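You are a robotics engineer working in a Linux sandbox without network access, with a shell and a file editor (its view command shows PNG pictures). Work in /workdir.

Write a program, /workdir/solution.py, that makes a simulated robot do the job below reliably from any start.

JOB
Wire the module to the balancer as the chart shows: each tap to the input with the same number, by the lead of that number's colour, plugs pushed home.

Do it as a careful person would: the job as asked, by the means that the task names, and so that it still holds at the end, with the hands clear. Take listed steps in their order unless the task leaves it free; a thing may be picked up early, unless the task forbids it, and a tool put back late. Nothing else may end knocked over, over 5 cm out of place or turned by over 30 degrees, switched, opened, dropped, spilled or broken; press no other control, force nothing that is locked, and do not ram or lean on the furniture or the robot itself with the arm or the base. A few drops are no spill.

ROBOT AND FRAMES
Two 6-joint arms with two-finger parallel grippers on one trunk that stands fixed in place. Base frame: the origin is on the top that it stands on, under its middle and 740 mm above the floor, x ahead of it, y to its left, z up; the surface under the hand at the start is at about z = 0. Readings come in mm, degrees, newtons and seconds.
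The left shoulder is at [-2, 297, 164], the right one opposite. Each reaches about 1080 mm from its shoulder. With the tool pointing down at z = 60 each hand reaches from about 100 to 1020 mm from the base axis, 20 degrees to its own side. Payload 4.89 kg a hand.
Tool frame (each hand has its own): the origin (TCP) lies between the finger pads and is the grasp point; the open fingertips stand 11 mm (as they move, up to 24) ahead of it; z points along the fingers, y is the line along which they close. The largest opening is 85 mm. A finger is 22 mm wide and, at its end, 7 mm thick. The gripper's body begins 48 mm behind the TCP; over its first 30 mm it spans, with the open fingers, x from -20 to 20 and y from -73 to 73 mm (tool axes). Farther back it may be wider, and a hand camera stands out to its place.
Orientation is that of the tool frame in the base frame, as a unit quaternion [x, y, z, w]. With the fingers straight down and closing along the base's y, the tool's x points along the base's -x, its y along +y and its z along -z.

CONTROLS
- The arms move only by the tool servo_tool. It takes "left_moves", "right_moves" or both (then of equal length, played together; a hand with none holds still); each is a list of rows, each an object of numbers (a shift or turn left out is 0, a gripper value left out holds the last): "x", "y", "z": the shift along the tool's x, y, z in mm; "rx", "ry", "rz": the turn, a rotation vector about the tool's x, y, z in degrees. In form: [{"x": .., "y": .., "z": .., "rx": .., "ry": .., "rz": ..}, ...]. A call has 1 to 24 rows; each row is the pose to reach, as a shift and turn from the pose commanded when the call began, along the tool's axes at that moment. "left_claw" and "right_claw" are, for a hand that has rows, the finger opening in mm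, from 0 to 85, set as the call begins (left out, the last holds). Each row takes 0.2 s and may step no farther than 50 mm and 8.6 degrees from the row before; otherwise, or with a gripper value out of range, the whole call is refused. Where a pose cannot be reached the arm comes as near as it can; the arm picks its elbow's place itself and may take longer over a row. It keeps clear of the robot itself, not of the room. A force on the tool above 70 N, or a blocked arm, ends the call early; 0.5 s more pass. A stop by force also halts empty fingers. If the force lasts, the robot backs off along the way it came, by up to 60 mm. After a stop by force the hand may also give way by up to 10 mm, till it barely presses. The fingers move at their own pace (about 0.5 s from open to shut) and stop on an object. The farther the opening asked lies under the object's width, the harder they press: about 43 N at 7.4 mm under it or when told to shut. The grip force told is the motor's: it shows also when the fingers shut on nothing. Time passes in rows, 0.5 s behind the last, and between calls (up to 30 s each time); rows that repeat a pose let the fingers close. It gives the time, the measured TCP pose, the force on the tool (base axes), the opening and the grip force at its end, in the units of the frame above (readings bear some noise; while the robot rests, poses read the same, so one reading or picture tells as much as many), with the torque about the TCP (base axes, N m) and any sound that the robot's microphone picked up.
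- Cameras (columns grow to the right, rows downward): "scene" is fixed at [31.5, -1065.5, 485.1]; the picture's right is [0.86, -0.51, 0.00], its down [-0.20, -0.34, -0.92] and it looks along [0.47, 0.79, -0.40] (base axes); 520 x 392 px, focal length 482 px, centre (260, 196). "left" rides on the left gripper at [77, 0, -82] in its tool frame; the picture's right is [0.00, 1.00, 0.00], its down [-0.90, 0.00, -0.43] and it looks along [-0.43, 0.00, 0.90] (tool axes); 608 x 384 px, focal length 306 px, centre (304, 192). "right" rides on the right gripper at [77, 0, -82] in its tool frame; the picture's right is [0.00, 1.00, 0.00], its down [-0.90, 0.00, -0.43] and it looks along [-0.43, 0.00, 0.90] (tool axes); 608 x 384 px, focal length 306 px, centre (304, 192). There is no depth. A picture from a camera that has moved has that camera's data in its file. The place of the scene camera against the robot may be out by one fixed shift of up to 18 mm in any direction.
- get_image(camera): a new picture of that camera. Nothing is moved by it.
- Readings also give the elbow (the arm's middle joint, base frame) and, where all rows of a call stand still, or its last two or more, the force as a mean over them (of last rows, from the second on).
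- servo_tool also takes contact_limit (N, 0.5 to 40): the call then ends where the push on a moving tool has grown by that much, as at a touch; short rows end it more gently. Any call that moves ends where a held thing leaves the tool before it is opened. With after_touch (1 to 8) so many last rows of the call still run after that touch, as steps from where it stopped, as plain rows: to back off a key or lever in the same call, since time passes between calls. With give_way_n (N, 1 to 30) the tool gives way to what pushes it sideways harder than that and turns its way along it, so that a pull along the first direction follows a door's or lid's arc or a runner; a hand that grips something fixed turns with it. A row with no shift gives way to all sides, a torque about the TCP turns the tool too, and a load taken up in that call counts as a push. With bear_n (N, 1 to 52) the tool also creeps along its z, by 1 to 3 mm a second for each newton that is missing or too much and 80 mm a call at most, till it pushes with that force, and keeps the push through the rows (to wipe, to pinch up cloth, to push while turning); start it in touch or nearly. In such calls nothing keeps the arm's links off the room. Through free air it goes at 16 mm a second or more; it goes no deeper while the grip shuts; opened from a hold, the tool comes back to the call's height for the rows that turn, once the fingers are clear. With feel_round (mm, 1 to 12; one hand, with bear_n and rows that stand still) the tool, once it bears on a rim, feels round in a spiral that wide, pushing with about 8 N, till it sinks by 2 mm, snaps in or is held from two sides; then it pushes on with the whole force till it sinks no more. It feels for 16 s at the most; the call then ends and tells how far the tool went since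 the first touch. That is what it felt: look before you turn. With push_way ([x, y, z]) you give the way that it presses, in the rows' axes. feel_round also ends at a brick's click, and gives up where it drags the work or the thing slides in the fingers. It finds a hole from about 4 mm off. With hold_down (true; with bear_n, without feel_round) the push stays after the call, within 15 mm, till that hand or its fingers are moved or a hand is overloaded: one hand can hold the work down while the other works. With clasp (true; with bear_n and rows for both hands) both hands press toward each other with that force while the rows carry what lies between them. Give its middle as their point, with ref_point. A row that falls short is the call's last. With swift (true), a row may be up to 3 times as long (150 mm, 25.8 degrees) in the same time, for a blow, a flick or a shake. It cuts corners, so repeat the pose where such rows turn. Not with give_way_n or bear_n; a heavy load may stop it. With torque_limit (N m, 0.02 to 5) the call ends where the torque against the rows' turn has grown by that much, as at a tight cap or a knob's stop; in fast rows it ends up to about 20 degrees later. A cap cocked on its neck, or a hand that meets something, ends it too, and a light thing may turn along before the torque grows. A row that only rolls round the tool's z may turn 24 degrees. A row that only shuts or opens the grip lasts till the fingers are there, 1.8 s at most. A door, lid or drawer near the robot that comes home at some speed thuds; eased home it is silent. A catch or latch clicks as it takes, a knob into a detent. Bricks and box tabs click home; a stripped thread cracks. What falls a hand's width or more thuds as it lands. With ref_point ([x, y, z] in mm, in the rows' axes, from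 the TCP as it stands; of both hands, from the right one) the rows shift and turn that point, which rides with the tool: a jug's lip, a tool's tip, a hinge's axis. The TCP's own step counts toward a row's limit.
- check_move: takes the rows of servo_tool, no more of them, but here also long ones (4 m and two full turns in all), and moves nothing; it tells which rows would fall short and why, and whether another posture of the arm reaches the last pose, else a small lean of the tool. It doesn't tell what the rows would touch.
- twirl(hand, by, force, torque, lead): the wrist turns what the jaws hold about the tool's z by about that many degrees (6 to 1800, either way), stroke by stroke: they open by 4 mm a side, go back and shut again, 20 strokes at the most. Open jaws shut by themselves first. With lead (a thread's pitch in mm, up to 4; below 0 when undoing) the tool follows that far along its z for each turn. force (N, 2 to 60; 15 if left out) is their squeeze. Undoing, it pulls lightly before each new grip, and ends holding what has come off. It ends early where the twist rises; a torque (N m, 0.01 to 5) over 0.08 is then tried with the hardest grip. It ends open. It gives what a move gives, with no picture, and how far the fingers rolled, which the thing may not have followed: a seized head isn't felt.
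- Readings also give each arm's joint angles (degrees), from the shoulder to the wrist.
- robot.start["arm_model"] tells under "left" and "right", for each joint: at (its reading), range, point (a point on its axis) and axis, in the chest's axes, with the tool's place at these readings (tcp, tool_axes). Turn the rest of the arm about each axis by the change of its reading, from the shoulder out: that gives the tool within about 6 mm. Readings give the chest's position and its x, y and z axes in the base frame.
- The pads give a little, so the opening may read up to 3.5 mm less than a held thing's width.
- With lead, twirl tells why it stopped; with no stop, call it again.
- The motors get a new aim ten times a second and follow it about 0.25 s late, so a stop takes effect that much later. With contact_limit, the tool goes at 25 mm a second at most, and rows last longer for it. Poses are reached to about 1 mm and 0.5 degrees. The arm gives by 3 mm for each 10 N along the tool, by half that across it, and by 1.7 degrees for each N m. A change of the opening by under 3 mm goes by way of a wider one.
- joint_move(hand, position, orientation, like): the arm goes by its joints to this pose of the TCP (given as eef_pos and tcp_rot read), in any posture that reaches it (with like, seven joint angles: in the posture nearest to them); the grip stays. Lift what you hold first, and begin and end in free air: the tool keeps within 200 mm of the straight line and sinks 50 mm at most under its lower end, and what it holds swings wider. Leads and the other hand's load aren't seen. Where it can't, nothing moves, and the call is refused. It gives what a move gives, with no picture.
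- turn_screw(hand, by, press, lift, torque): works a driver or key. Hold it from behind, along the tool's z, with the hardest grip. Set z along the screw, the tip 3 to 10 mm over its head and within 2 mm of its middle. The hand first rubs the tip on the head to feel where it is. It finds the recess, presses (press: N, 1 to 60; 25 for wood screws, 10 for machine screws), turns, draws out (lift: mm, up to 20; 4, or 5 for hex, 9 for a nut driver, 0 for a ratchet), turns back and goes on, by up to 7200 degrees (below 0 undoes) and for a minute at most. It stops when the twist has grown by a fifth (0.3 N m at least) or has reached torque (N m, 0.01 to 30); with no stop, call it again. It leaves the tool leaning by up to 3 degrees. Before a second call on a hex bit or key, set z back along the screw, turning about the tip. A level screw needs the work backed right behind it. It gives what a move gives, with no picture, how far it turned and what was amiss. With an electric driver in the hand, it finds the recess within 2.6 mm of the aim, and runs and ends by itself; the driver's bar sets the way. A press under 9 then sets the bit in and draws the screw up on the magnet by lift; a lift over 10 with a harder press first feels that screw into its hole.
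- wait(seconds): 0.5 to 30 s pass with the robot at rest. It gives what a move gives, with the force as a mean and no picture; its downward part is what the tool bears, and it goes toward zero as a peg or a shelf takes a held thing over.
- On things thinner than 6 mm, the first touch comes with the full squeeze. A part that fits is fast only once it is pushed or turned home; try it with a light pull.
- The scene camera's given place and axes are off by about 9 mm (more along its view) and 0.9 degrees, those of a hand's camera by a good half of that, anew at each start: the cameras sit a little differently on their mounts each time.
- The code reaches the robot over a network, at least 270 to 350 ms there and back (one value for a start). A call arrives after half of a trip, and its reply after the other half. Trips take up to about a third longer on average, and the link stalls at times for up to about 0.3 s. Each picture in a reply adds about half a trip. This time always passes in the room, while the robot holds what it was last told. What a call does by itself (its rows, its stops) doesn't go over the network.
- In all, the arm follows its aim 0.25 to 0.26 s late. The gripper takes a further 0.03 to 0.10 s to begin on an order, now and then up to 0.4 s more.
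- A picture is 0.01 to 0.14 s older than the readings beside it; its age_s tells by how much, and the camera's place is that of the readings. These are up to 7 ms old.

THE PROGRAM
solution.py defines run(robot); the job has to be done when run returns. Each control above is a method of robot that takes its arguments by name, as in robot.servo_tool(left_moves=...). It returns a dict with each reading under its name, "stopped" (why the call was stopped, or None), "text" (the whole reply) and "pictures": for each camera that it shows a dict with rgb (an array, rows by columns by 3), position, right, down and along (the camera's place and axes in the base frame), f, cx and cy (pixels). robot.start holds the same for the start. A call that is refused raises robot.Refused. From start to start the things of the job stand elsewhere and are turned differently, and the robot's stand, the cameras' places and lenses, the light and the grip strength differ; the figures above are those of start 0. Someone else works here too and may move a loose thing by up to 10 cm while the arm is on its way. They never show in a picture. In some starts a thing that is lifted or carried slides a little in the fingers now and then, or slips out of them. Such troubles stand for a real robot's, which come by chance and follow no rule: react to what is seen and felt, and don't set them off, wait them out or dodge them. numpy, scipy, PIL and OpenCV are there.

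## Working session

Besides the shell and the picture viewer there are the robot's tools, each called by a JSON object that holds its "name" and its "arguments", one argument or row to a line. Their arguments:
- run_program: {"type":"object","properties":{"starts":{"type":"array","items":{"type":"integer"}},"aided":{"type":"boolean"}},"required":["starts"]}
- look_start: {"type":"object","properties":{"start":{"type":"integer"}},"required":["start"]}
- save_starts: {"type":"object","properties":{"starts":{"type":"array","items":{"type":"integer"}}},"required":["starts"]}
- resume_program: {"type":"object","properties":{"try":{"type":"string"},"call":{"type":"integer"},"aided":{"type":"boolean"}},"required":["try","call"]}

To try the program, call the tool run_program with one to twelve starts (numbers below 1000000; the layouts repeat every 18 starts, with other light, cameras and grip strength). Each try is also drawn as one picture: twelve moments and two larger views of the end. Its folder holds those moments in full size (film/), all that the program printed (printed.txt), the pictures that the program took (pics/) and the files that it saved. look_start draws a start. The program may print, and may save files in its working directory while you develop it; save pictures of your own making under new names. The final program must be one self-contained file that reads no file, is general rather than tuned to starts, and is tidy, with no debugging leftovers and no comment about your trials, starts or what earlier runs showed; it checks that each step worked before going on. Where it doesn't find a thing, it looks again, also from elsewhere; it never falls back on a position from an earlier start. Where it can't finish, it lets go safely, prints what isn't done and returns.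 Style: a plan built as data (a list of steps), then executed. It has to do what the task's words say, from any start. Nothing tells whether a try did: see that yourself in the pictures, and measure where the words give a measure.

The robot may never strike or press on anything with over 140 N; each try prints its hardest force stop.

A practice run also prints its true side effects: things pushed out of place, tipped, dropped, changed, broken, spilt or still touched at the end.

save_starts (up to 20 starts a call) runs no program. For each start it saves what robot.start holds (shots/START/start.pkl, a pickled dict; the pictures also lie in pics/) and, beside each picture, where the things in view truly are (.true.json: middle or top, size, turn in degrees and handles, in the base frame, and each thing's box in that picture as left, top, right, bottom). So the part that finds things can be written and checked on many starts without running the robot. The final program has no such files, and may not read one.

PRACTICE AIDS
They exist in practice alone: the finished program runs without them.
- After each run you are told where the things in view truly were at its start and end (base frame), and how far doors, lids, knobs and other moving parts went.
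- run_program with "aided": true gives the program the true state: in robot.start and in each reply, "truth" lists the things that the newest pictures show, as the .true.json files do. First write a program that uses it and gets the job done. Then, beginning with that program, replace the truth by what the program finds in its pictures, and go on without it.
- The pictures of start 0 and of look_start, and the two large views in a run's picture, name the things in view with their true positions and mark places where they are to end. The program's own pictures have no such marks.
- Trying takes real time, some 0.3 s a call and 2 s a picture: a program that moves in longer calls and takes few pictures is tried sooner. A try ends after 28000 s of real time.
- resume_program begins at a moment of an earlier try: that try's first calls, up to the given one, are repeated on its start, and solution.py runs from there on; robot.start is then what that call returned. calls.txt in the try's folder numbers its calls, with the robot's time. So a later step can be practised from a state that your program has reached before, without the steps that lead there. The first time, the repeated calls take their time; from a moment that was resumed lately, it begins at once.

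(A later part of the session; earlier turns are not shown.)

```bash
cd /workdir; ls runs/003_start0 runs/003_start0/pics; cut -c1-400 runs/003_start0/printed.txt | head -24; cat runs/003_start0/calls.txt | head
```

```text
runs/003_start0:
calls.txt
film
film.png
pics
printed.txt
solution.py

runs/003_start0/pics:
000_left.json
000_left.png
000_right.json
000_right.png
000_scene.json
000_scene.png
003_right.json
003_right.png
006_right.json
006_right.png
008_right.json
008_right.png
011_right.json
011_right.png
013_right.json
013_right.png
015_right.json
015_right.png
018_right.json
018_right.png
020_right.json
020_right.png
024_left.json
024_left.png
026_left.json
026_left.png
029_left.json
029_left.png
031_left.json
031_left.png
truth0 [{"name": "black lead", "centre": [334.0, 79.0, 18.0], "corners": [[207.0, 101.0, 7.0], [201.0, 72.0, 5.0], [489.0, 78.0, 35.0], [495.0, 89.0, 35.0]], "top_z": 35.0}, {"name": "black plug", "centre": [503.0, 103.0, 31.0], "size": [13.0, 15.0, 50.0], "yaw": 148.0, "tilt": 1, "foot_top_z": [6.0, 56.0]}, {"name": "brown lead", "centre": [420.0, 208.0, 4.0], "corners": [[274.0, 245.0, 5.0], [56
left [400, 300, 330] None [398.3, 299.5, 330.8] []
right [370, -180, 300] None [368.5, -181.0, 300.4] []
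dict_keys(['stopped', 'text', 'taken', 'truth', 'pictures'])
['black lead', 'black plug', 'brown lead', 'brown plug', 'brown plug', 'red lead', 'red plug', 'red plug', 'orange lead', 'orange plug', 'orange plug', 'yellow lead', 'yellow plug', 'yellow plug', 'green lead', 'green plug']
taken
[{"name": "black lead", "centre": [334.0, 79.0, 18.0], "corners": [[207.0, 101.0, 7.0], [201.0, 72.0, 5.0], [489.0, 78.0, 35.0], [495.0, 89.0, 35.0]], "top_z": 35.0}, {"name": "black plug", "centre": [503.0, 103.0, 31.0], "size": [13.0, 15.0, 50.0], "yaw": 148.0, "tilt": 1, "foot_top_z": [6.0, 56.0]}, {"name": "brown lead", "centre": [420.0, 208.0, 4.0], "corners": [[274.0, 245.0, 5.0], [563.0, 17
right [470, -180, 130] None [469.4, -180.1, 128.6] []
dict_keys(['stopped', 'text', 'taken', 'truth', 'pictures'])
['black lead', 'black plug', 'brown lead', 'brown plug', 'brown plug', 'red lead', 'red plug', 'red plug', 'orange lead', 'orange plug', 'orange plug', 'yellow lead', 'yellow plug', 'yellow plug', 'green lead', 'green plug']
right [260, -180, 110] None [259.6, -179.3, 110.2] []
dict_keys(['stopped', 'text', 'taken', 'truth', 'pictures'])
['black lead', 'black plug', 'brown lead', 'brown plug', 'brown plug', 'red lead', 'red plug', 'red plug', 'orange lead', 'orange plug', 'orange plug', 'yellow lead', 'yellow plug', 'yellow plug', 'green lead', 'green plug']
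[{"name": "black lead", "centre": [334.0, 79.0, 18.0], "corners": [[207.0, 101.0, 7.0], [201.0, 72.0, 5.0], [489.0, 78.0, 35.0], [495.0, 89.0, 35.0]], "top_z": 35.0}, {"name": "black plug", "centre": [503.0, 103.0, 31.0], "size": [13.0, 15.0, 50.0], "yaw": 148.0, "tilt": 1, "foot_top_z": [6.0, 56.0]}, {"name": "brown lead", "centre": [420.0, 208.0, 4.0], "corners": [[274.0, 245.0, 5.0], [563.0, 17
right [370, -480, 250] None [371.8, -478.7, 249.6] []
dict_keys(['stopped', 'text', 'taken', 'truth', 'pictures'])
['black lead', 'black plug', 'brown lead', 'brown plug', 'brown plug', 'red lead', 'red plug', 'red plug', 'orange lead', 'orange plug', 'orange plug', 'yellow lead', 'yellow plug', 'yellow plug', 'green lead', 'green plug']
right [480, -470, 90] None [480.6, -472.9, 92.5] []
dict_keys(['stopped', 'text', 'taken', 'truth', 'pictures'])
['black lead', 'black plug', 'brown lead', 'brown plug', 'brown plug', 'red lead', 'red plug', 'red plug', 'orange lead', 'orange plug', 'orange plug', 'yellow lead', 'yellow plug', 'yellow plug', 'green lead', 'green plug']
right [500, -520, 70] None [499.9, -518.3, 68.6] []
dict_keys(['stopped', 'text', 'taken', 'truth', 'pictures'])
['black lead', 'black plug', 'brown lead', 'brown plug', 'brown plug', 'red lead', 'red plug', 'red plug', 'orange lead', 'orange plug', 'orange plug', 'yellow lead', 'yellow plug', 'yellow plug', 'green lead', 'green plug']
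right [220, -490, 70] None [253.1, -494.4, 68.4] []
1 2.6 s servo_tool
2 5.0 s servo_tool
3 5.4 s get_image
4 7.4 s servo_tool
5 7.7 s get_image
6 9.9 s servo_tool
7 10.3 s get_image
8 13.1 s servo_tool
9 13.4 s get_image
10 15.4 s servo_tool
```

View /workdir/runs/003_start0/film.png

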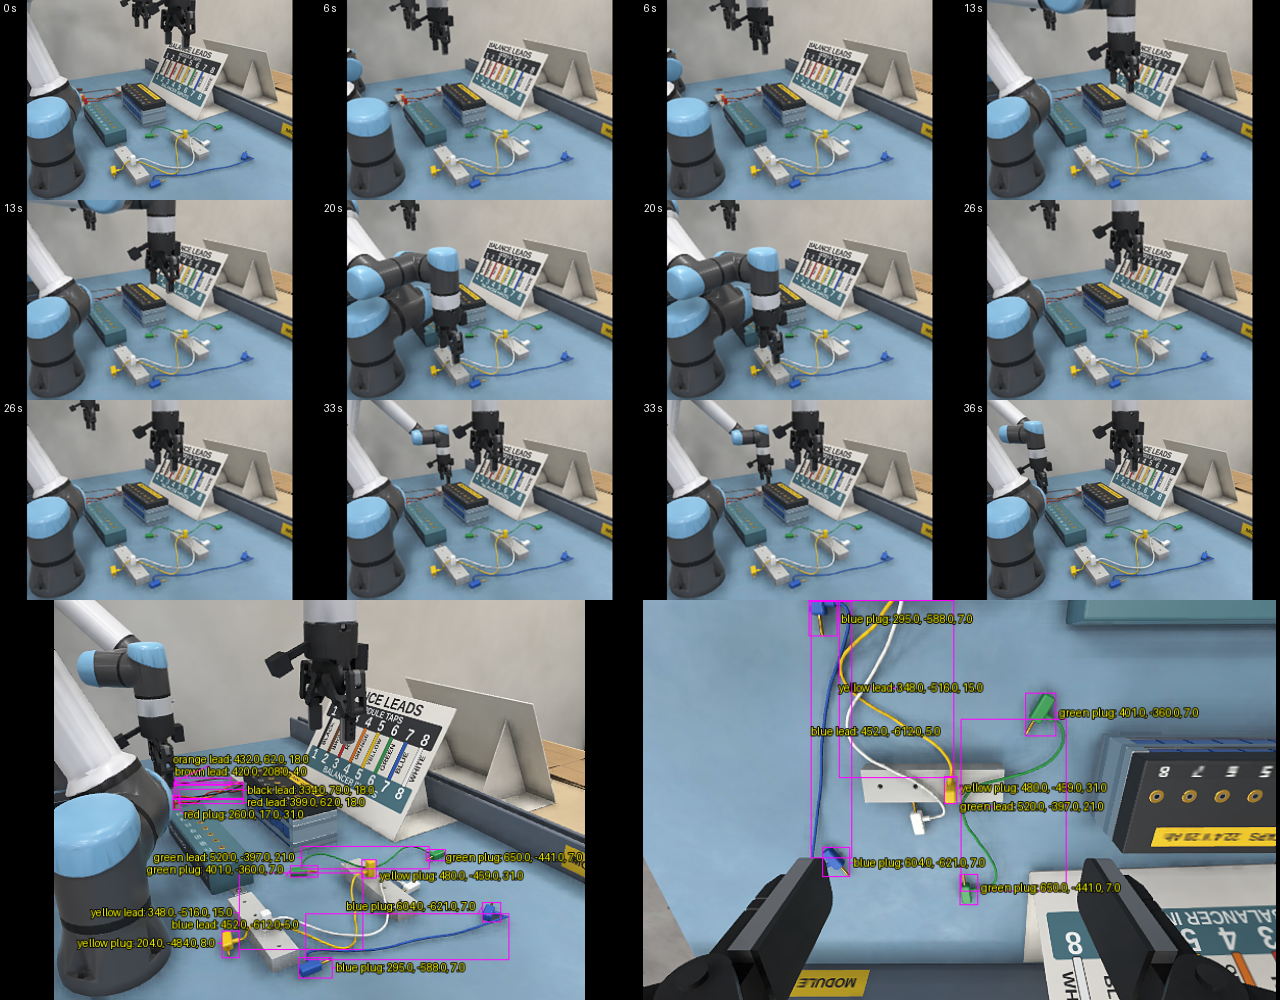

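```bash
cd /workdir; cat > mont.py <<'EOF'
import sys,cv2,numpy as np
out=sys.argv[1]; cols=int(sys.argv[2]); sc=float(sys.argv[3]); fs=sys.argv[4:]
ims=[]
for f in fs:
    im=cv2.imread(f); im=cv2.resize(im,None,fx=sc,fy=sc,interpolation=cv2.INTER_CUBIC if sc>1 else cv2.INTER_AREA)
    cv2.putText(im,f.split('/')[-1][:-4],(3,14),0,0.5,(0,0,255),1); ims.append(im)
H=max(i.shape[0] for i in ims);W=max(i.shape[1] for i in ims)
rows=(len(ims)+cols-1)//cols
M=np.zeros((rows*H,cols*W,3),np.uint8)
for k,i in enumerate(ims): M[k//cols*H:k//cols*H+i.shape[0],k%cols*W:k%cols*W+i.shape[1]]=i
cv2.imwrite(out,M)
EOF
P=runs/003_start0/pics; python3 mont.py v/a.png 2 1.3 $P/003_right.png $P/006_right.png $P/008_right.png $P/011_right.png; python3 mont.py v/b.png 2 1.3 $P/013_right.png $P/015_right.png $P/018_right.png $P/020_right.png;  python3 mont.py v/c.png 2 1.3 $P/024_left.png $P/026_left.png $P/029_left.png $P/031_left.png
```

```text
(no output)
```

View /workdir/v/a.png

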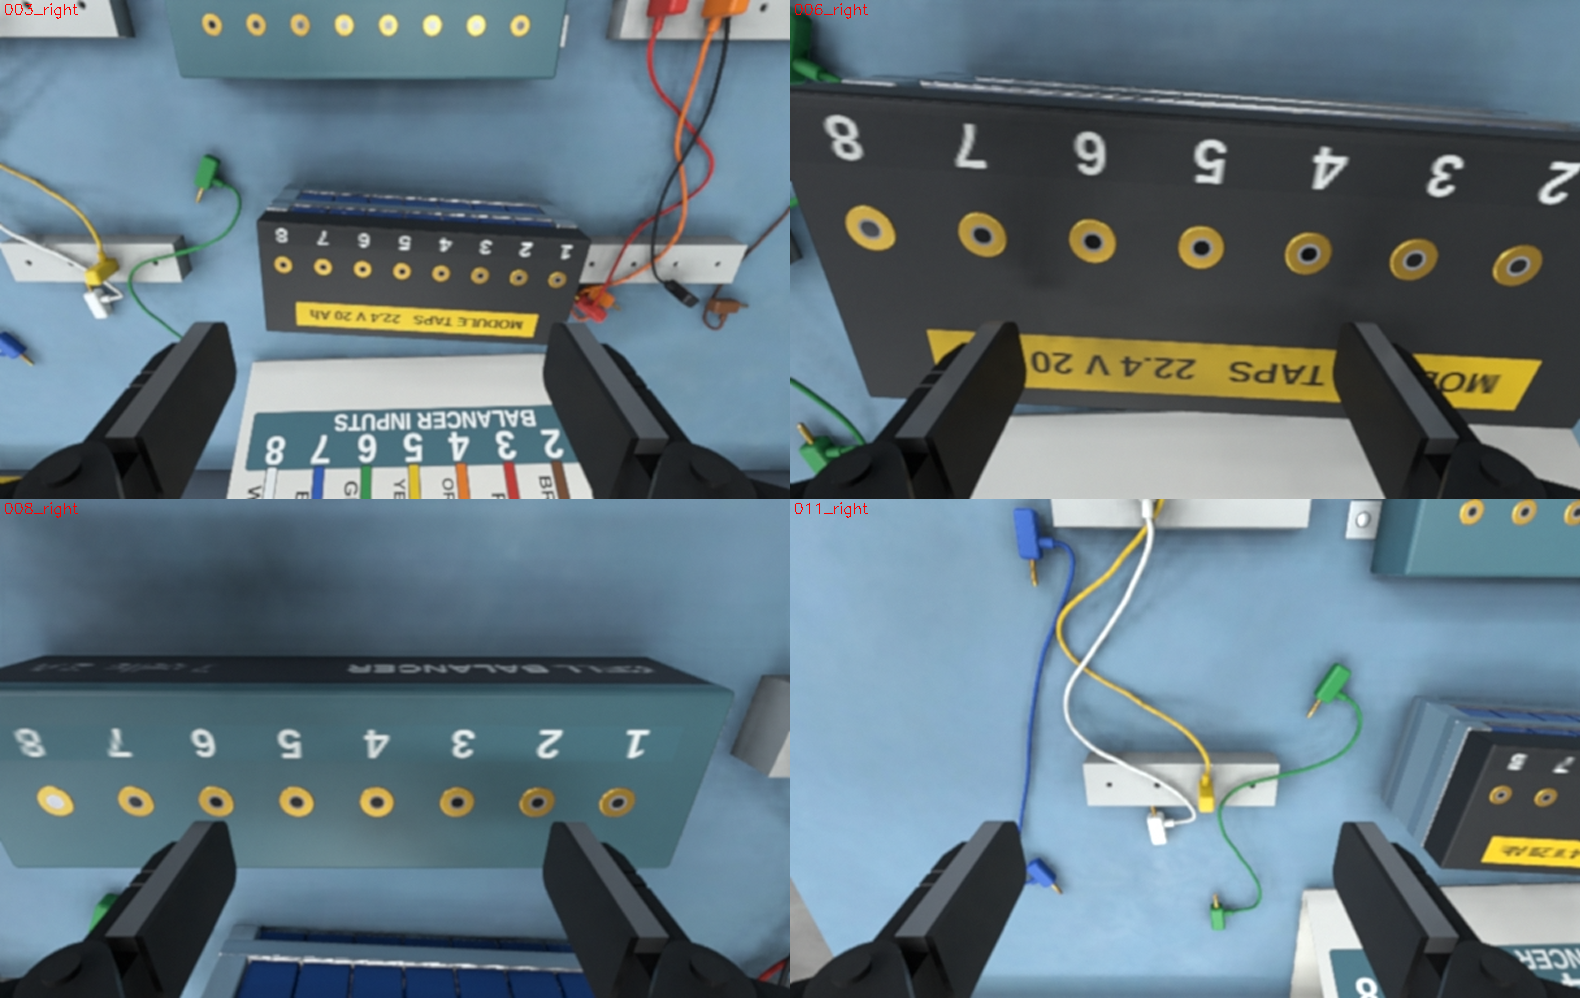

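View /workdir/v/b.png

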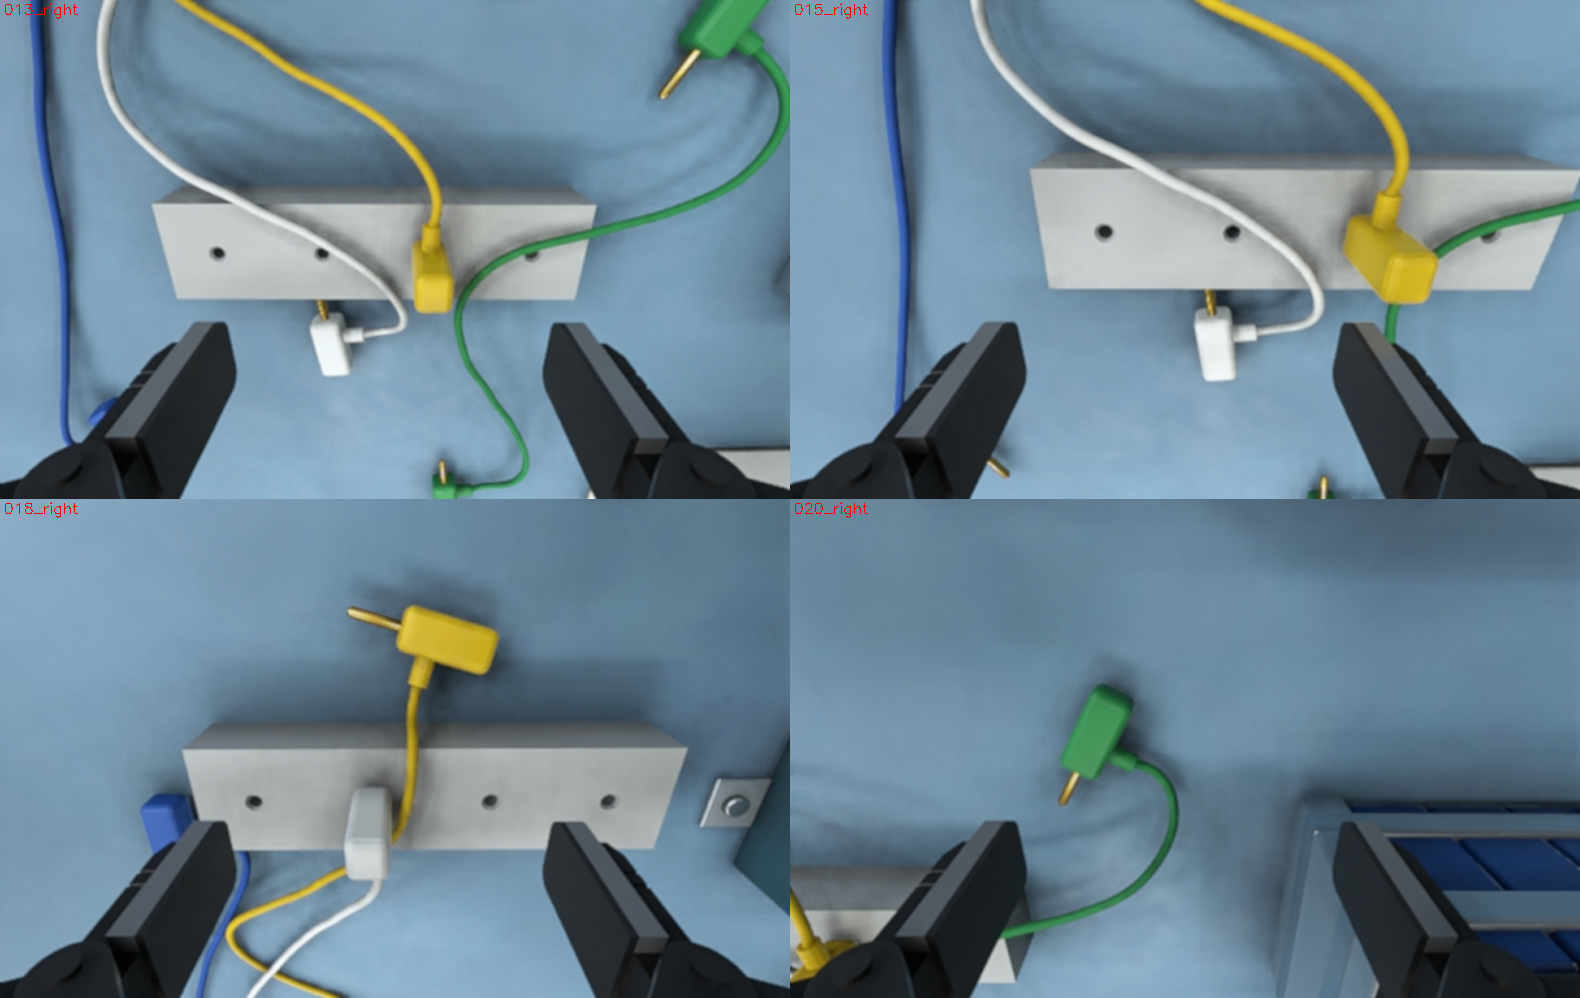

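View /workdir/v/c.png

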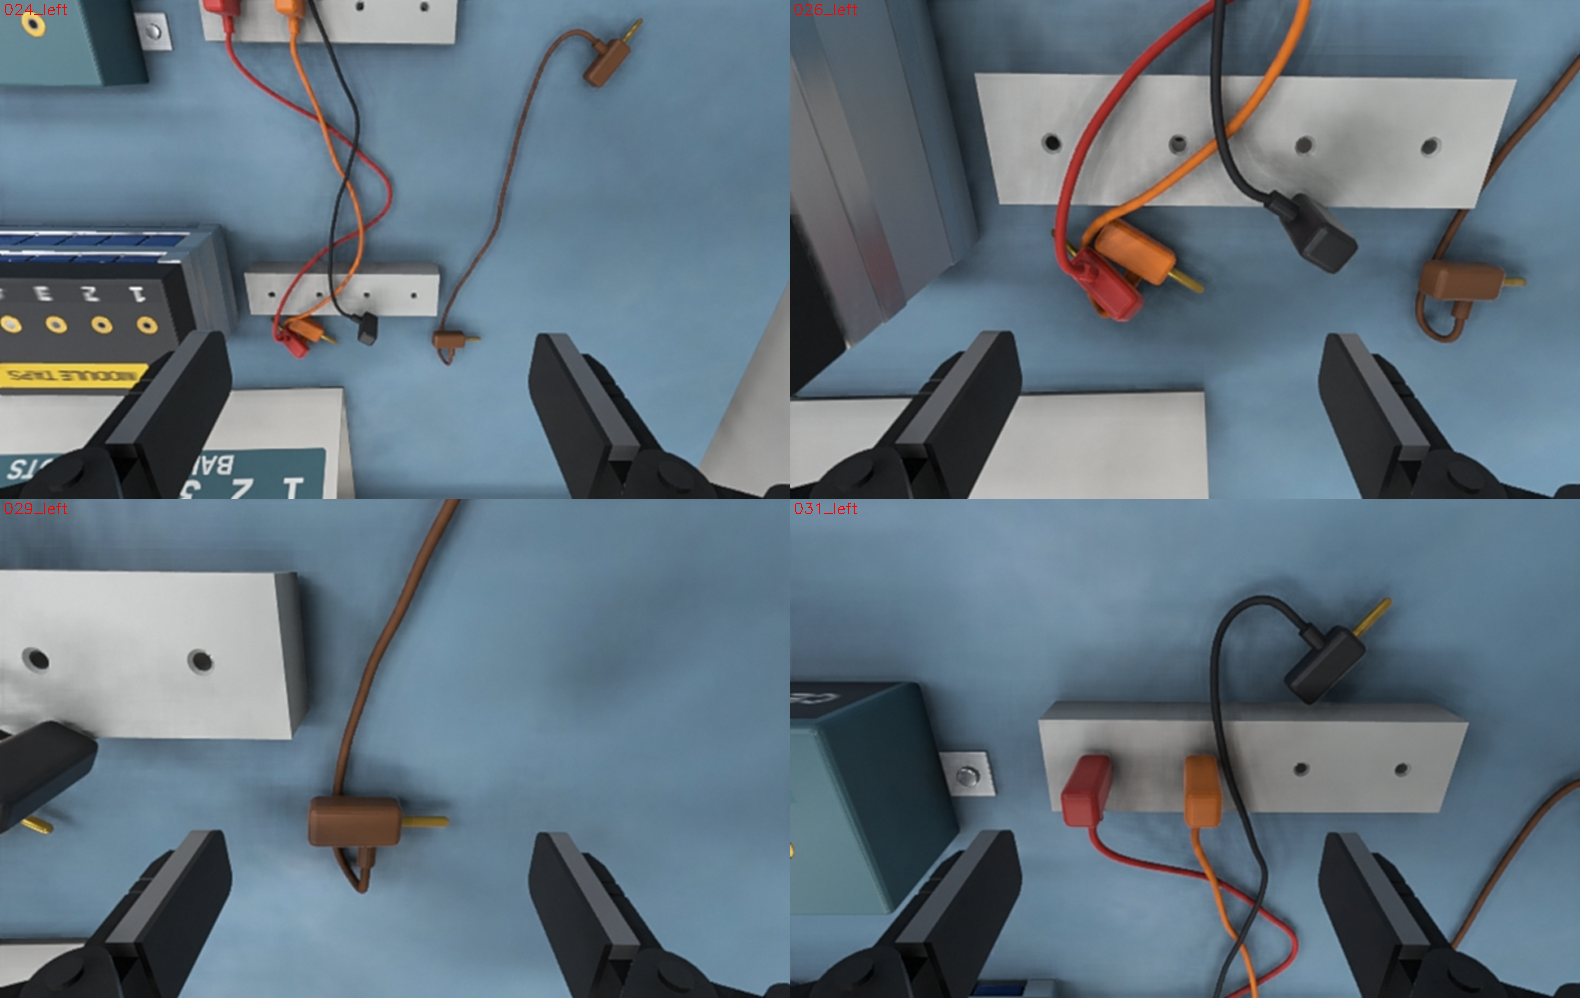

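```bash
cd /workdir; cat > solution.py <<'EOF'
import numpy as np, pickle, json, time
from scipy.spatial.transform import Rotation as Rot
def run(robot):
    st={'r':robot.start}
    def pose(h):
        r=st['r']; return np.array(r[h+'_eef_pos']),Rot.from_quat(r[h+'_tcp_rot'])
    cmd={h:pose(h) for h in ('left','right')}
    def go(h,p,R,**k):
        p0,R0=cmd[h]; p=np.array(p,float)
        d=R0.inv().apply(p-p0); rv=(R0.inv()*R).as_rotvec(degrees=True)
        n=int(max(1,np.ceil(np.linalg.norm(d)/40),np.ceil(np.linalg.norm(rv)/8)))
        rows=[dict(zip(['x','y','z','rx','ry','rz'],map(float,np.r_[d,rv]*(i+1)/n))) for i in range(n)]
        r=robot.servo_tool(**{h+'_moves':rows},**k); st['r']=r
        cmd[h]=(p,R)
        e=lambda:(np.round(pose(h)[0]-p,1),np.round((pose(h)[1]*R.inv()).as_rotvec(degrees=True),2))
        e0=e()
        st['r']=robot.wait(seconds=0.5)
        print(h,np.round(p),r['stopped'],e0,e(),r['t'],st['r']['t'])
        return r
    D=Rot.from_quat([0,1,0,0])
    shots=[]
    def look(h,target,dist,yaw,tilt,az=0):
        R=Rot.from_euler('z',az,degrees=True)*Rot.from_euler('y',tilt,degrees=True)*Rot.from_euler('z',yaw-az,degrees=True)*D
        cam=np.array(target)-R.apply([-0.43,0,0.9])*dist
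        p=cam-R.apply([77,0,-82])
        go(h,p,R)
        r=robot.get_image(camera=h)
        shots.append(dict(h=h,pic=r['pictures'][h],pos=st['r'][h+'_eef_pos'],rot=st['r'][h+'_tcp_rot'],q=st['r'][h+'_joint angles']))
    go('left',[400,300,330],D)
    for h in ('right','left'):
        s=1 if h=='left' else -1
        look(h,[390,-200,70],400,0,25)
        look(h,[390,-200,70],330,60,0)
        look(h,[390,-200,70],330,-60,0)
        look(h,[480,-200,85],220,0,0)
        look(h,[480,-200,85],220,0,30)
        look(h,[260,-200,55],220,0,20)
        look(h,[370,-200,70],330,0,30,az=90)
        look(h,[370,-200,70],330,0,-30,az=90)
        go(h,[400,s*450,330],D)
    pickle.dump(shots,open('shots.pkl','wb'))
    print(st['r']['text'])
    print(robot.check_move(right_moves=[dict(x=200,z=300)])['text'])
    print(robot.check_move(right_moves=[dict(x=200,z=300)]))
    print(robot.check_move(right_moves=[dict(x=20,z=30),dict(rz=170),dict(rz=190)]))
EOF
```

```text
(no output)
```

{"name": "run_program", "arguments": {
  "starts": [0]
}}

```text
start 0: the program ran to its end; ended at 85 s after 57 calls; force stops 0; side effects: none; picture: runs/004_start0/film.png
truly, at the start (base frame, mm): black lead middle [334.0, 79.0, 18.0]; black plug middle [503.0, 103.0, 31.0], turned 148.0 degrees; brown lead middle [420.0, 208.0, 4.0]; brown plug middle [539.0, 188.0, 9.0], turned -52.0 degrees; brown plug middle [284.0, 283.0, 7.0], turned -123.0 degrees; red lead middle [399.0, 62.0, 18.0]; red plug middle [532.0, 24.0, 14.0], turned 133.0 degrees; red plug middle [260.0, 17.0, 31.0], turned 90.0 degrees; orange lead middle [432.0, 62.0, 18.0]; orange plug middle [531.0, 49.0, 8.0], turned -34.0 degrees; orange plug middle [260.0, 59.0, 31.0], turned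 90.0 degrees; yellow lead middle [348.0, -516.0, 15.0]; yellow plug middle [480.0, -459.0, 31.0], turned 90.0 degrees; yellow plug middle [204.0, -484.0, 8.0], turned -16.0 degrees; green lead middle [520.0, -397.0, 21.0]; green plug middle [650.0, -441.0, 7.0], turned -64.0 degrees
truly, at the end (base frame, mm): black lead middle [334.0, 79.0, 18.0]; black plug middle [503.0, 103.0, 31.0], turned 148.0 degrees; black plug middle [214.0, 115.0, 7.0], turned -129.0 degrees; brown lead middle [420.0, 208.0, 4.0]; brown plug middle [539.0, 188.0, 9.0], turned -52.0 degrees; brown plug middle [284.0, 283.0, 7.0], turned -123.0 degrees; red lead middle [399.0, 62.0, 18.0]; red plug middle [260.0, 17.0, 31.0], turned 90.0 degrees; orange lead middle [432.0, 62.0, 18.0]; orange plug middle [260.0, 59.0, 31.0], turned 90.0 degrees; yellow lead middle [348.0, -516.0, 15.0]; yellow plug middle [480.0, -459.0, 31.0], turned 90.0 degrees; yellow plug middle [204.0, -484.0, 8.0], turned -16.0 degrees; green lead middle [520.0, -397.0, 21.0]; green plug middle [650.0, -441.0, 7.0], turned -64.0 degrees; green plug middle [401.0, -360.0, 7.0], turned -138.0 degrees
 0.11, -0.09, -0.03])) 62.9 64.2
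left [ 283. -200.  170.] None (array([1.2, 1.2, 1.5]), array([-0.21, -0.08,  0.15])) (array([1.5, 0.9, 1. ]), array([-0.21,  0.04,  0.15])) 67.1 68.4
left [305. -93. 256.] None (array([-2.4,  0.3, -0.2]), array([-0.27,  0.11, -0.03])) (array([-2.5, -0.2, -0.5]), array([ 0.09,  0.11, -0.03])) 70.7 72.0
left [ 305. -308.  256.] None (array([-0.3, 39.1, -1. ]), array([-10.77,   0.11,   0.03])) (array([ 0.1, 39. , -0.7]), array([-10.77,   0.22,   0.06])) 74.8 76.2
left [400. 450. 330.] stopped in row 20 (left hand): the arm was blocked (forearm on something outside); the commanded pose is now the measured one (array([  -4.7,  -13.7, -136.4]), array([-9.64, -0.11, -0.57])) (array([  -4.7,  -13.8, -136.5]), array([-9.76, -0.11, -0.57])) 82.7 84.0
t: 84.0
left_eef_pos: [395.3, 436.2, 193.5]
left_tcp_rot: [0.005, 0.996, -0.085, 0.001]
left_wrist_force: [0.9, -0.1, -0.5]
left_mean force: [-0.03, -0.13, 0.05]
left_ft_torque: [0.03, 0.0, -0.01]
left_grip_width: 85.2
left_grip_force: 0.0
left_joint angles: [-32.8, -22.3, 0.0, 129.5, 101.8, 81.9, -33.7]
left_elbow: [-70.1, 324.1, 559.7]
right_eef_pos: [401.2, -449.4, 331.5]
right_tcp_rot: [0.0, 1.0, 0.001, -0.001]
right_wrist_force: [-0.6, -0.1, 0.7]
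right_mean force: [-0.12, -0.06, 0.14]
right_ft_torque: [-0.02, 0.0, 0.0]
right_grip_width: 85.0
right_grip_force: 0.1
right_joint angles: [-28.0, -24.4, 0.0, 111.1, 86.5, 89.9, -28.0]
right_elbow: [-92.2, -328.5, 550.2]
chest position: [0.0, 0.0, 163.9]
chest axes: [[1.0, 0.0, 0.0], [0.0, 1.0, 0.0], [0.0, 0.0, 1.0]]
hardest press of base, trunk or arm so far: 102 N
stops so far: 1
right hand would fall short: row 1 (row 1: the arm would meet the robot's body; short by 100.0 mm and 0.0 degrees; no clear posture reaches the last pose from here; it does with the tool turned by [0.0, 30.0, 0.0] degrees about the base axes)
{'stopped': None, 'text': "right hand would fall short: row 1 (row 1: the arm would meet the robot's body; short by 100.0 mm and 0.0 degrees; no clear posture reaches the last pose from here; it does with the tool turned by [0.0, 30.0, 0.0] degrees about the base axes)", 'right hand would fall short': "row 1 (row 1: the arm would meet the robot's body; short by 100.0 mm and 0.0 degrees; no clear posture reaches the last pose from here; it does with the tool turned by [0.0, 30.0, 0.0] degrees about the base axes)", 'pictures': {}}
{'stopped': None, 'text': 'every row is in reach', 'every row is in reach': '', 'pictures': {}}
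```

```bash
cd /workdir; R=$(ls -d runs/* | tail -1); ls $R; cat $R/printed.txt
```

```text
calls.txt
film
film.png
pics
printed.txt
shots.pkl
solution.py
left [400. 300. 330.] None (array([-1.5, -1. ,  0.8]), array([-0.23, -0.11,  0.  ])) (array([-1.3, -1.2,  0.8]), array([0., 0., 0.])) 2.6 3.9
right [ 421. -200.  362.] None (array([-1. , -2.1,  0.9]), array([-0.36, -0.04, -0.04])) (array([-0.8, -2.6,  0.8]), array([-0.16, -0.04, -0.2 ])) 6.0 7.3
right [ 358. -256.  285.] None (array([ 0.4,  1.4, -0.3]), array([-0.02,  0.26,  0.26])) (array([ 0.6,  1.4, -0.1]), array([-0.11,  0.2 ,  0.16])) 10.5 11.8
right [ 358. -144.  285.] None (array([ 0.3, -0.2,  1. ]), array([-0.31, -0.08, -0.  ])) (array([-0. , -0.3,  0.9]), array([-0.21, -0.14,  0.1 ])) 16.2 17.5
right [ 462. -200.  201.] None (array([-0.1, -0.3,  0.3]), array([-0.11, -0.11,  0.34])) (array([-0.5, -0.1,  0.5]), array([-0.11, -0.23,  0.11])) 20.5 21.8
right [ 523. -200.  194.] None (array([ 0.5, -0.5,  1.7]), array([ 0.03, -0.2 ,  0.11])) (array([ 0.4, -0.6,  1.6]), array([ 0.03, -0.2 ,  0.11])) 23.9 25.3
right [ 283. -200.  170.] None (array([-1.2,  0.2, -0.1]), array([ 0.02, -0.3 ,  0.11])) (array([-0.9,  0.2, -0.1]), array([ 0.02, -0.08,  0.11])) 28.0 29.3
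right [305. -93. 256.] None (array([-1.9,  0.6, -1.1]), array([-0.02, -0.25, -0.05])) (array([-2. ,  0.3, -1.2]), array([ 0.09, -0.22,  0.06])) 31.8 33.2
right [ 305. -308.  256.] None (array([0.3, 1.9, 0.2]), array([ 0.02, -0.25,  0.05])) (array([0.4, 2. , 0.1]), array([ 0.02, -0.25,  0.05])) 36.1 37.4
right [ 400. -450.  330.] None (array([ 1.6, -0.5,  1.2]), array([0.34, 0.23, 0.  ])) (array([ 1.5, -0.4,  1.2]), array([0.11, 0.11, 0.  ])) 39.7 41.1
left [ 421. -200.  362.] None (array([-0.3, -2.6, -0.5]), array([ 0.11, -0.18, -0.02])) (array([-0.4, -2.6, -0.2]), array([ 0.  , -0.04,  0.  ])) 44.8 46.1
left [ 358. -256.  285.] None (array([-0.9, -0.8, -1.3]), array([0.1 , 0.06, 0.1 ])) (array([-0.7, -1.1, -0.4]), array([-0.06,  0.1 ,  0.  ])) 49.3 50.6
left [ 358. -144.  285.] None (array([-0.3, -0.4,  0.8]), array([-0.02, -0.26, -0.  ])) (array([-0.5, -0.6,  0.7]), array([ 0.08, -0.31,  0.1 ])) 54.9 56.3
left [ 462. -200.  201.] None (array([-0.5, -0.6, -0.6]), array([0.11, 0.  , 0.11])) (array([-0.5, -0.6, -0.3]), array([0.11, 0.  , 0.11])) 59.3 60.6
left [ 523. -200.  194.] None (array([-0.5, -0.5,  0.9]), array([-0.03, -0.34, -0.11])) (array([-0.3, -0.4,  0.2]), array([ 0.11, -0.09, -0.03])) 62.9 64.2
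left [ 283. -200.  170.] None (array([1.2, 1.2, 1.5]), array([-0.21, -0.08,  0.15])) (array([1.5, 0.9, 1. ]), array([-0.21,  0.04,  0.15])) 67.1 68.4
left [305. -93. 256.] None (array([-2.4,  0.3, -0.2]), array([-0.27,  0.11, -0.03])) (array([-2.5, -0.2, -0.5]), array([ 0.09,  0.11, -0.03])) 70.7 72.0
left [ 305. -308.  256.] None (array([-0.3, 39.1, -1. ]), array([-10.77,   0.11,   0.03])) (array([ 0.1, 39. , -0.7]), array([-10.77,   0.22,   0.06])) 74.8 76.2
left [400. 450. 330.] stopped in row 20 (left hand): the arm was blocked (forearm on something outside); the commanded pose is now the measured one (array([  -4.7,  -13.7, -136.4]), array([-9.64, -0.11, -0.57])) (array([  -4.7,  -13.8, -136.5]), array([-9.76, -0.11, -0.57])) 82.7 84.0
t: 84.0
left_eef_pos: [395.3, 436.2, 193.5]
left_tcp_rot: [0.005, 0.996, -0.085, 0.001]
left_wrist_force: [0.9, -0.1, -0.5]
left_mean force: [-0.03, -0.13, 0.05]
left_ft_torque: [0.03, 0.0, -0.01]
left_grip_width: 85.2
left_grip_force: 0.0
left_joint angles: [-32.8, -22.3, 0.0, 129.5, 101.8, 81.9, -33.7]
left_elbow: [-70.1, 324.1, 559.7]
right_eef_pos: [401.2, -449.4, 331.5]
right_tcp_rot: [0.0, 1.0, 0.001, -0.001]
right_wrist_force: [-0.6, -0.1, 0.7]
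right_mean force: [-0.12, -0.06, 0.14]
right_ft_torque: [-0.02, 0.0, 0.0]
right_grip_width: 85.0
right_grip_force: 0.1
right_joint angles: [-28.0, -24.4, 0.0, 111.1, 86.5, 89.9, -28.0]
right_elbow: [-92.2, -328.5, 550.2]
chest position: [0.0, 0.0, 163.9]
chest axes: [[1.0, 0.0, 0.0], [0.0, 1.0, 0.0], [0.0, 0.0, 1.0]]
hardest press of base, trunk or arm so far: 102 N
stops so far: 1
right hand would fall short: row 1 (row 1: the arm would meet the robot's body; short by 100.0 mm and 0.0 degrees; no clear posture reaches the last pose from here; it does with the tool turned by [0.0, 30.0, 0.0] degrees about the base axes)
{'stopped': None, 'text': "right hand would fall short: row 1 (row 1: the arm would meet the robot's body; short by 100.0 mm and 0.0 degrees; no clear posture reaches the last pose from here; it does with the tool turned by [0.0, 30.0, 0.0] degrees about the base axes)", 'right hand would fall short': "row 1 (row 1: the arm would meet the robot's body; short by 100.0 mm and 0.0 degrees; no clear posture reaches the last pose from here; it does with the tool turned by [0.0, 30.0, 0.0] degrees about the base axes)", 'pictures': {}}
{'stopped': None, 'text': 'every row is in reach', 'every row is in reach': '', 'pictures': {}}
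```

View /workdir/runs/004_start0/film.png

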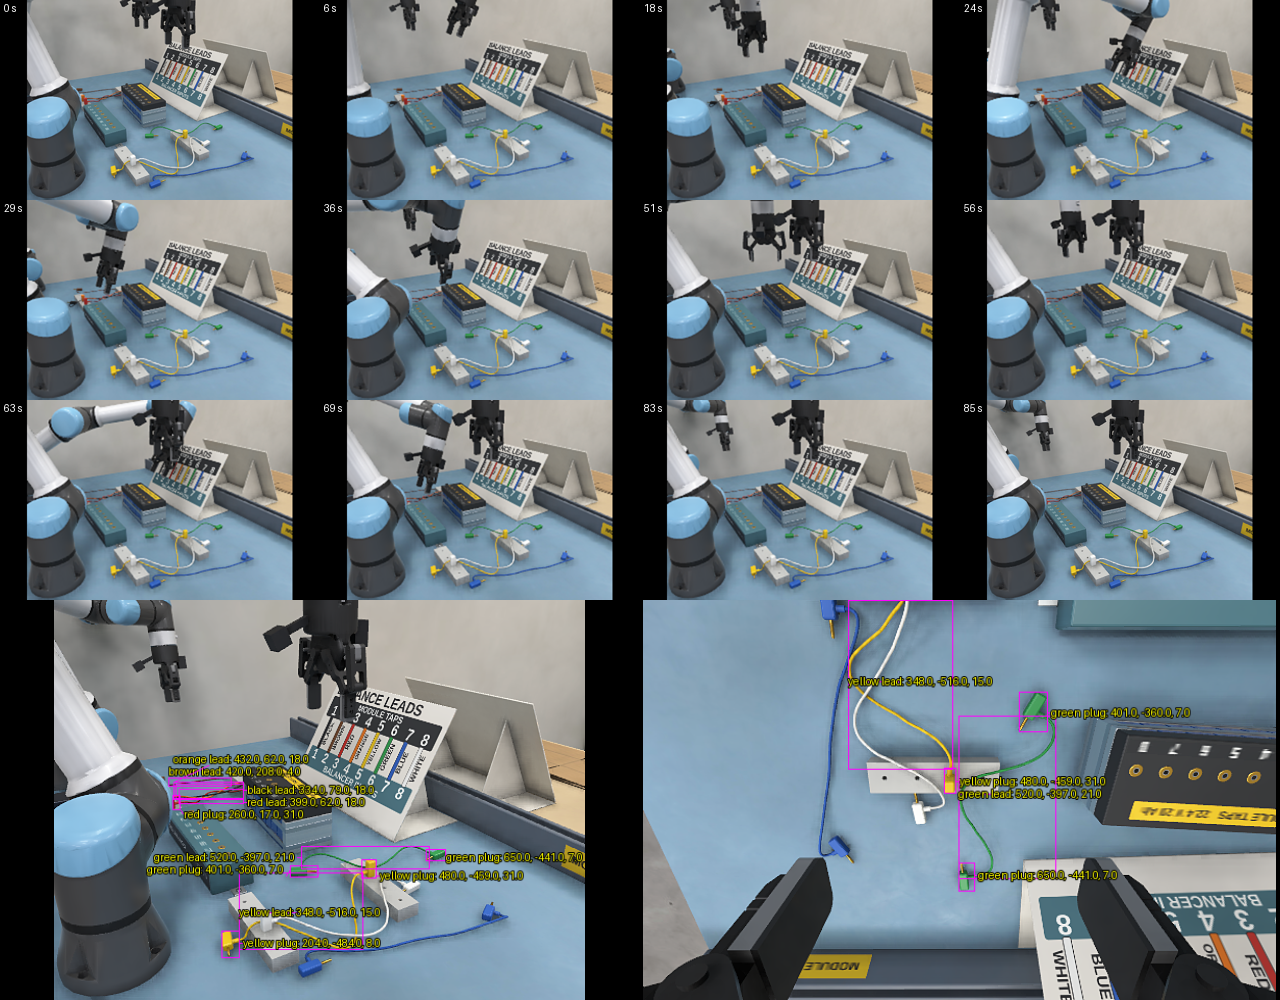

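```bash
cd /workdir; cp runs/004_start0/shots.pkl calib0.pkl; python3 -c "
import pickle,numpy as np
for i in range(18):
    s=pickle.load(open(f'shots/{i}/start.pkl','rb'));p=s['pictures']['scene']
    print(i,np.round(p['position']),np.round(p['along'],2),p['f'], s['left_joint angles'], s['right_joint angles'])
"
cat > solution.py <<'EOF'
import numpy as np, pickle, json, time
from scipy.spatial.transform import Rotation as Rot
def run(robot):
    st={'r':robot.start}
    print(time.time())
    def pose(h):
        r=st['r']; return np.array(r[h+'_eef_pos']),Rot.from_quat(r[h+'_tcp_rot'])
    def go(h,p,R,**k):
        p0,R0=pose(h); p=np.array(p,float)
        d=R0.inv().apply(p-p0); rv=(R0.inv()*R).as_rotvec(degrees=True)
        n=int(max(1,np.ceil(np.linalg.norm(d)/40),np.ceil(np.linalg.norm(rv)/8)))
        rows=[dict(zip(['x','y','z','rx','ry','rz'],map(float,np.r_[d,rv]*(i+1)/n))) for i in range(n)]
        t=time.time()
        r=robot.servo_tool(**{h+'_moves':rows},**k); st['r']=r
        print(h,np.round(p),r['stopped'],r[h+'_eef_pos'],r['t'],n,time.time()-t)
        return r
    D=Rot.from_quat([0,1,0,0])
    def look(h,p,yaw,tilt):
        R=Rot.from_euler('z',yaw,degrees=True)*Rot.from_euler('y',-tilt,degrees=True)*D
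        go(h,p,R)
        t=time.time()
        robot.get_image(camera=h)
        print('pic',time.time()-t)
    go('left',[500,420,400],D)
    go('right',[500,-300,420],D)
    look('right',[500,-200,480],80,40)
    look('right',[450,-150,480],125,45)
    look('right',[450,-150,480],155,45)
    go('right',[500,-300,420],D)
    look('left',[500,200,480],-80,40)
    look('left',[450,150,480],-140,45)
    go('left',[500,420,400],D)
    print(time.time())
EOF
```

```text
0 [   32. -1066.   485.] [ 0.47  0.79 -0.4 ] 482.5 [26.6, 18.7, 0.0, 66.1, 84.9, 90.0, 26.6] [-22.3, -16.9, 0.0, 102.9, 86.0, 90.0, -22.3]
1 [  68. -801.  756.] [ 0.29  0.64 -0.71] 481.0 [3.1, 3.9, 0.0, 94.0, 97.9, 90.0, 3.1] [4.4, 4.0, 0.0, 86.7, 90.7, 90.0, 4.4]
2 [-273.  169.  978.] [ 0.45 -0.27 -0.85] 372.1 [30.2, 22.9, 0.0, 66.5, 89.4, 90.0, 30.3] [-68.3, 7.6, 0.0, 84.4, 92.1, 89.9, -68.2]
3 [ -15. -730.  749.] [ 0.45  0.56 -0.7 ] 500.4 [-4.7, -5.6, 0.0, 102.4, 96.8, 90.0, -4.7] [11.3, 1.7, 0.0, 85.9, 87.6, 89.9, 11.3]
4 [ 117. -634.  423.] [ 0.27  0.87 -0.4 ] 456.4 [-75.4, -13.5, 0.0, 110.0, 96.5, 90.2, -75.4] [43.3, 10.9, 0.0, 86.3, 97.2, 90.0, 43.3]
5 [ 114.  118. 1110.] [ 0.25 -0.04 -0.97] 475.7 [-20.3, -6.3, 0.0, 102.9, 96.6, 90.0, -20.3] [30.4, 9.1, 0.0, 79.2, 88.3, 90.0, 30.4]
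6 [  18. -591.  457.] [ 0.4   0.83 -0.39] 458.1 [-72.7, 7.3, 0.0, 89.0, 96.4, 90.0, -72.7] [43.9, 11.6, 0.0, 71.6, 83.2, 90.0, 43.9]
7 [ -11. -894.  516.] [ 0.45  0.79 -0.41] 498.6 [0.3, 4.2, 0.0, 87.6, 91.8, 90.0, 0.3] [17.2, 8.2, 0.0, 88.6, 96.9, 89.9, 17.2]
8 [ 223. -821.  735.] [ 0.16  0.72 -0.67] 509.8 [-5.8, -6.6, 0.0, 98.0, 91.4, 90.0, -5.8] [18.0, 8.9, 0.0, 85.5, 94.4, 90.0, 18.0]
9 [ 131. -992.  558.] [ 0.15  0.88 -0.46] 501.3 [8.2, 8.9, 0.0, 80.3, 89.2, 90.0, 8.2] [2.6, 0.9, 0.0, 83.1, 84.1, 90.0, 2.6]
10 [ 210. -924.  471.] [ 0.17  0.89 -0.41] 445.8 [3.7, 1.9, 0.0, 95.8, 97.8, 90.0, 3.7] [7.6, -2.0, 0.0, 89.6, 87.6, 90.0, 7.6]
11 [  90. -732.  711.] [ 0.3   0.67 -0.68] 512.2 [0.2, -9.1, 0.0, 96.3, 87.1, 90.0, 0.2] [13.6, 4.3, 0.0, 80.2, 84.5, 90.0, 13.6]
12 [  -5. -617.  574.] [ 0.3   0.78 -0.55] 523.0 [-45.6, -33.1, 0.0, 112.4, 79.3, 90.0, -45.6] [34.6, 14.5, 0.0, 82.8, 97.3, 90.0, 34.6]
13 [ 117.  231. 1068.] [ 0.22 -0.22 -0.95] 488.3 [-15.5, -4.7, 0.0, 96.1, 91.4, 90.0, -15.5] [17.0, 7.9, 0.0, 88.8, 96.7, 89.9, 17.0]
14 [  46. -792.  650.] [ 0.39  0.73 -0.56] 476.9 [-14.2, 0.7, 0.0, 86.0, 86.7, 90.0, -14.2] [17.8, 8.6, 0.0, 85.8, 94.4, 90.0, 17.8]
15 [   6.    0. 1097.] [ 0.33  0.05 -0.94] 494.1 [-14.5, -0.4, 0.0, 98.9, 98.5, 90.0, -14.5] [12.0, 2.3, 0.0, 89.6, 91.9, 90.0, 12.0]
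16 [ 168. -868.  687.] [ 0.28  0.73 -0.62] 487.2 [14.0, 4.4, 0.0, 83.6, 88.1, 90.0, 14.0] [-16.2, 2.1, 0.0, 83.6, 85.7, 90.0, -16.2]
17 [  66.  104. 1101.] [ 0.3  -0.12 -0.95] 525.1 [11.0, 1.4, 0.0, 86.9, 88.3, 90.0, 11.0] [10.1, 0.4, 0.0, 87.7, 88.1, 90.0, 10.1]
```

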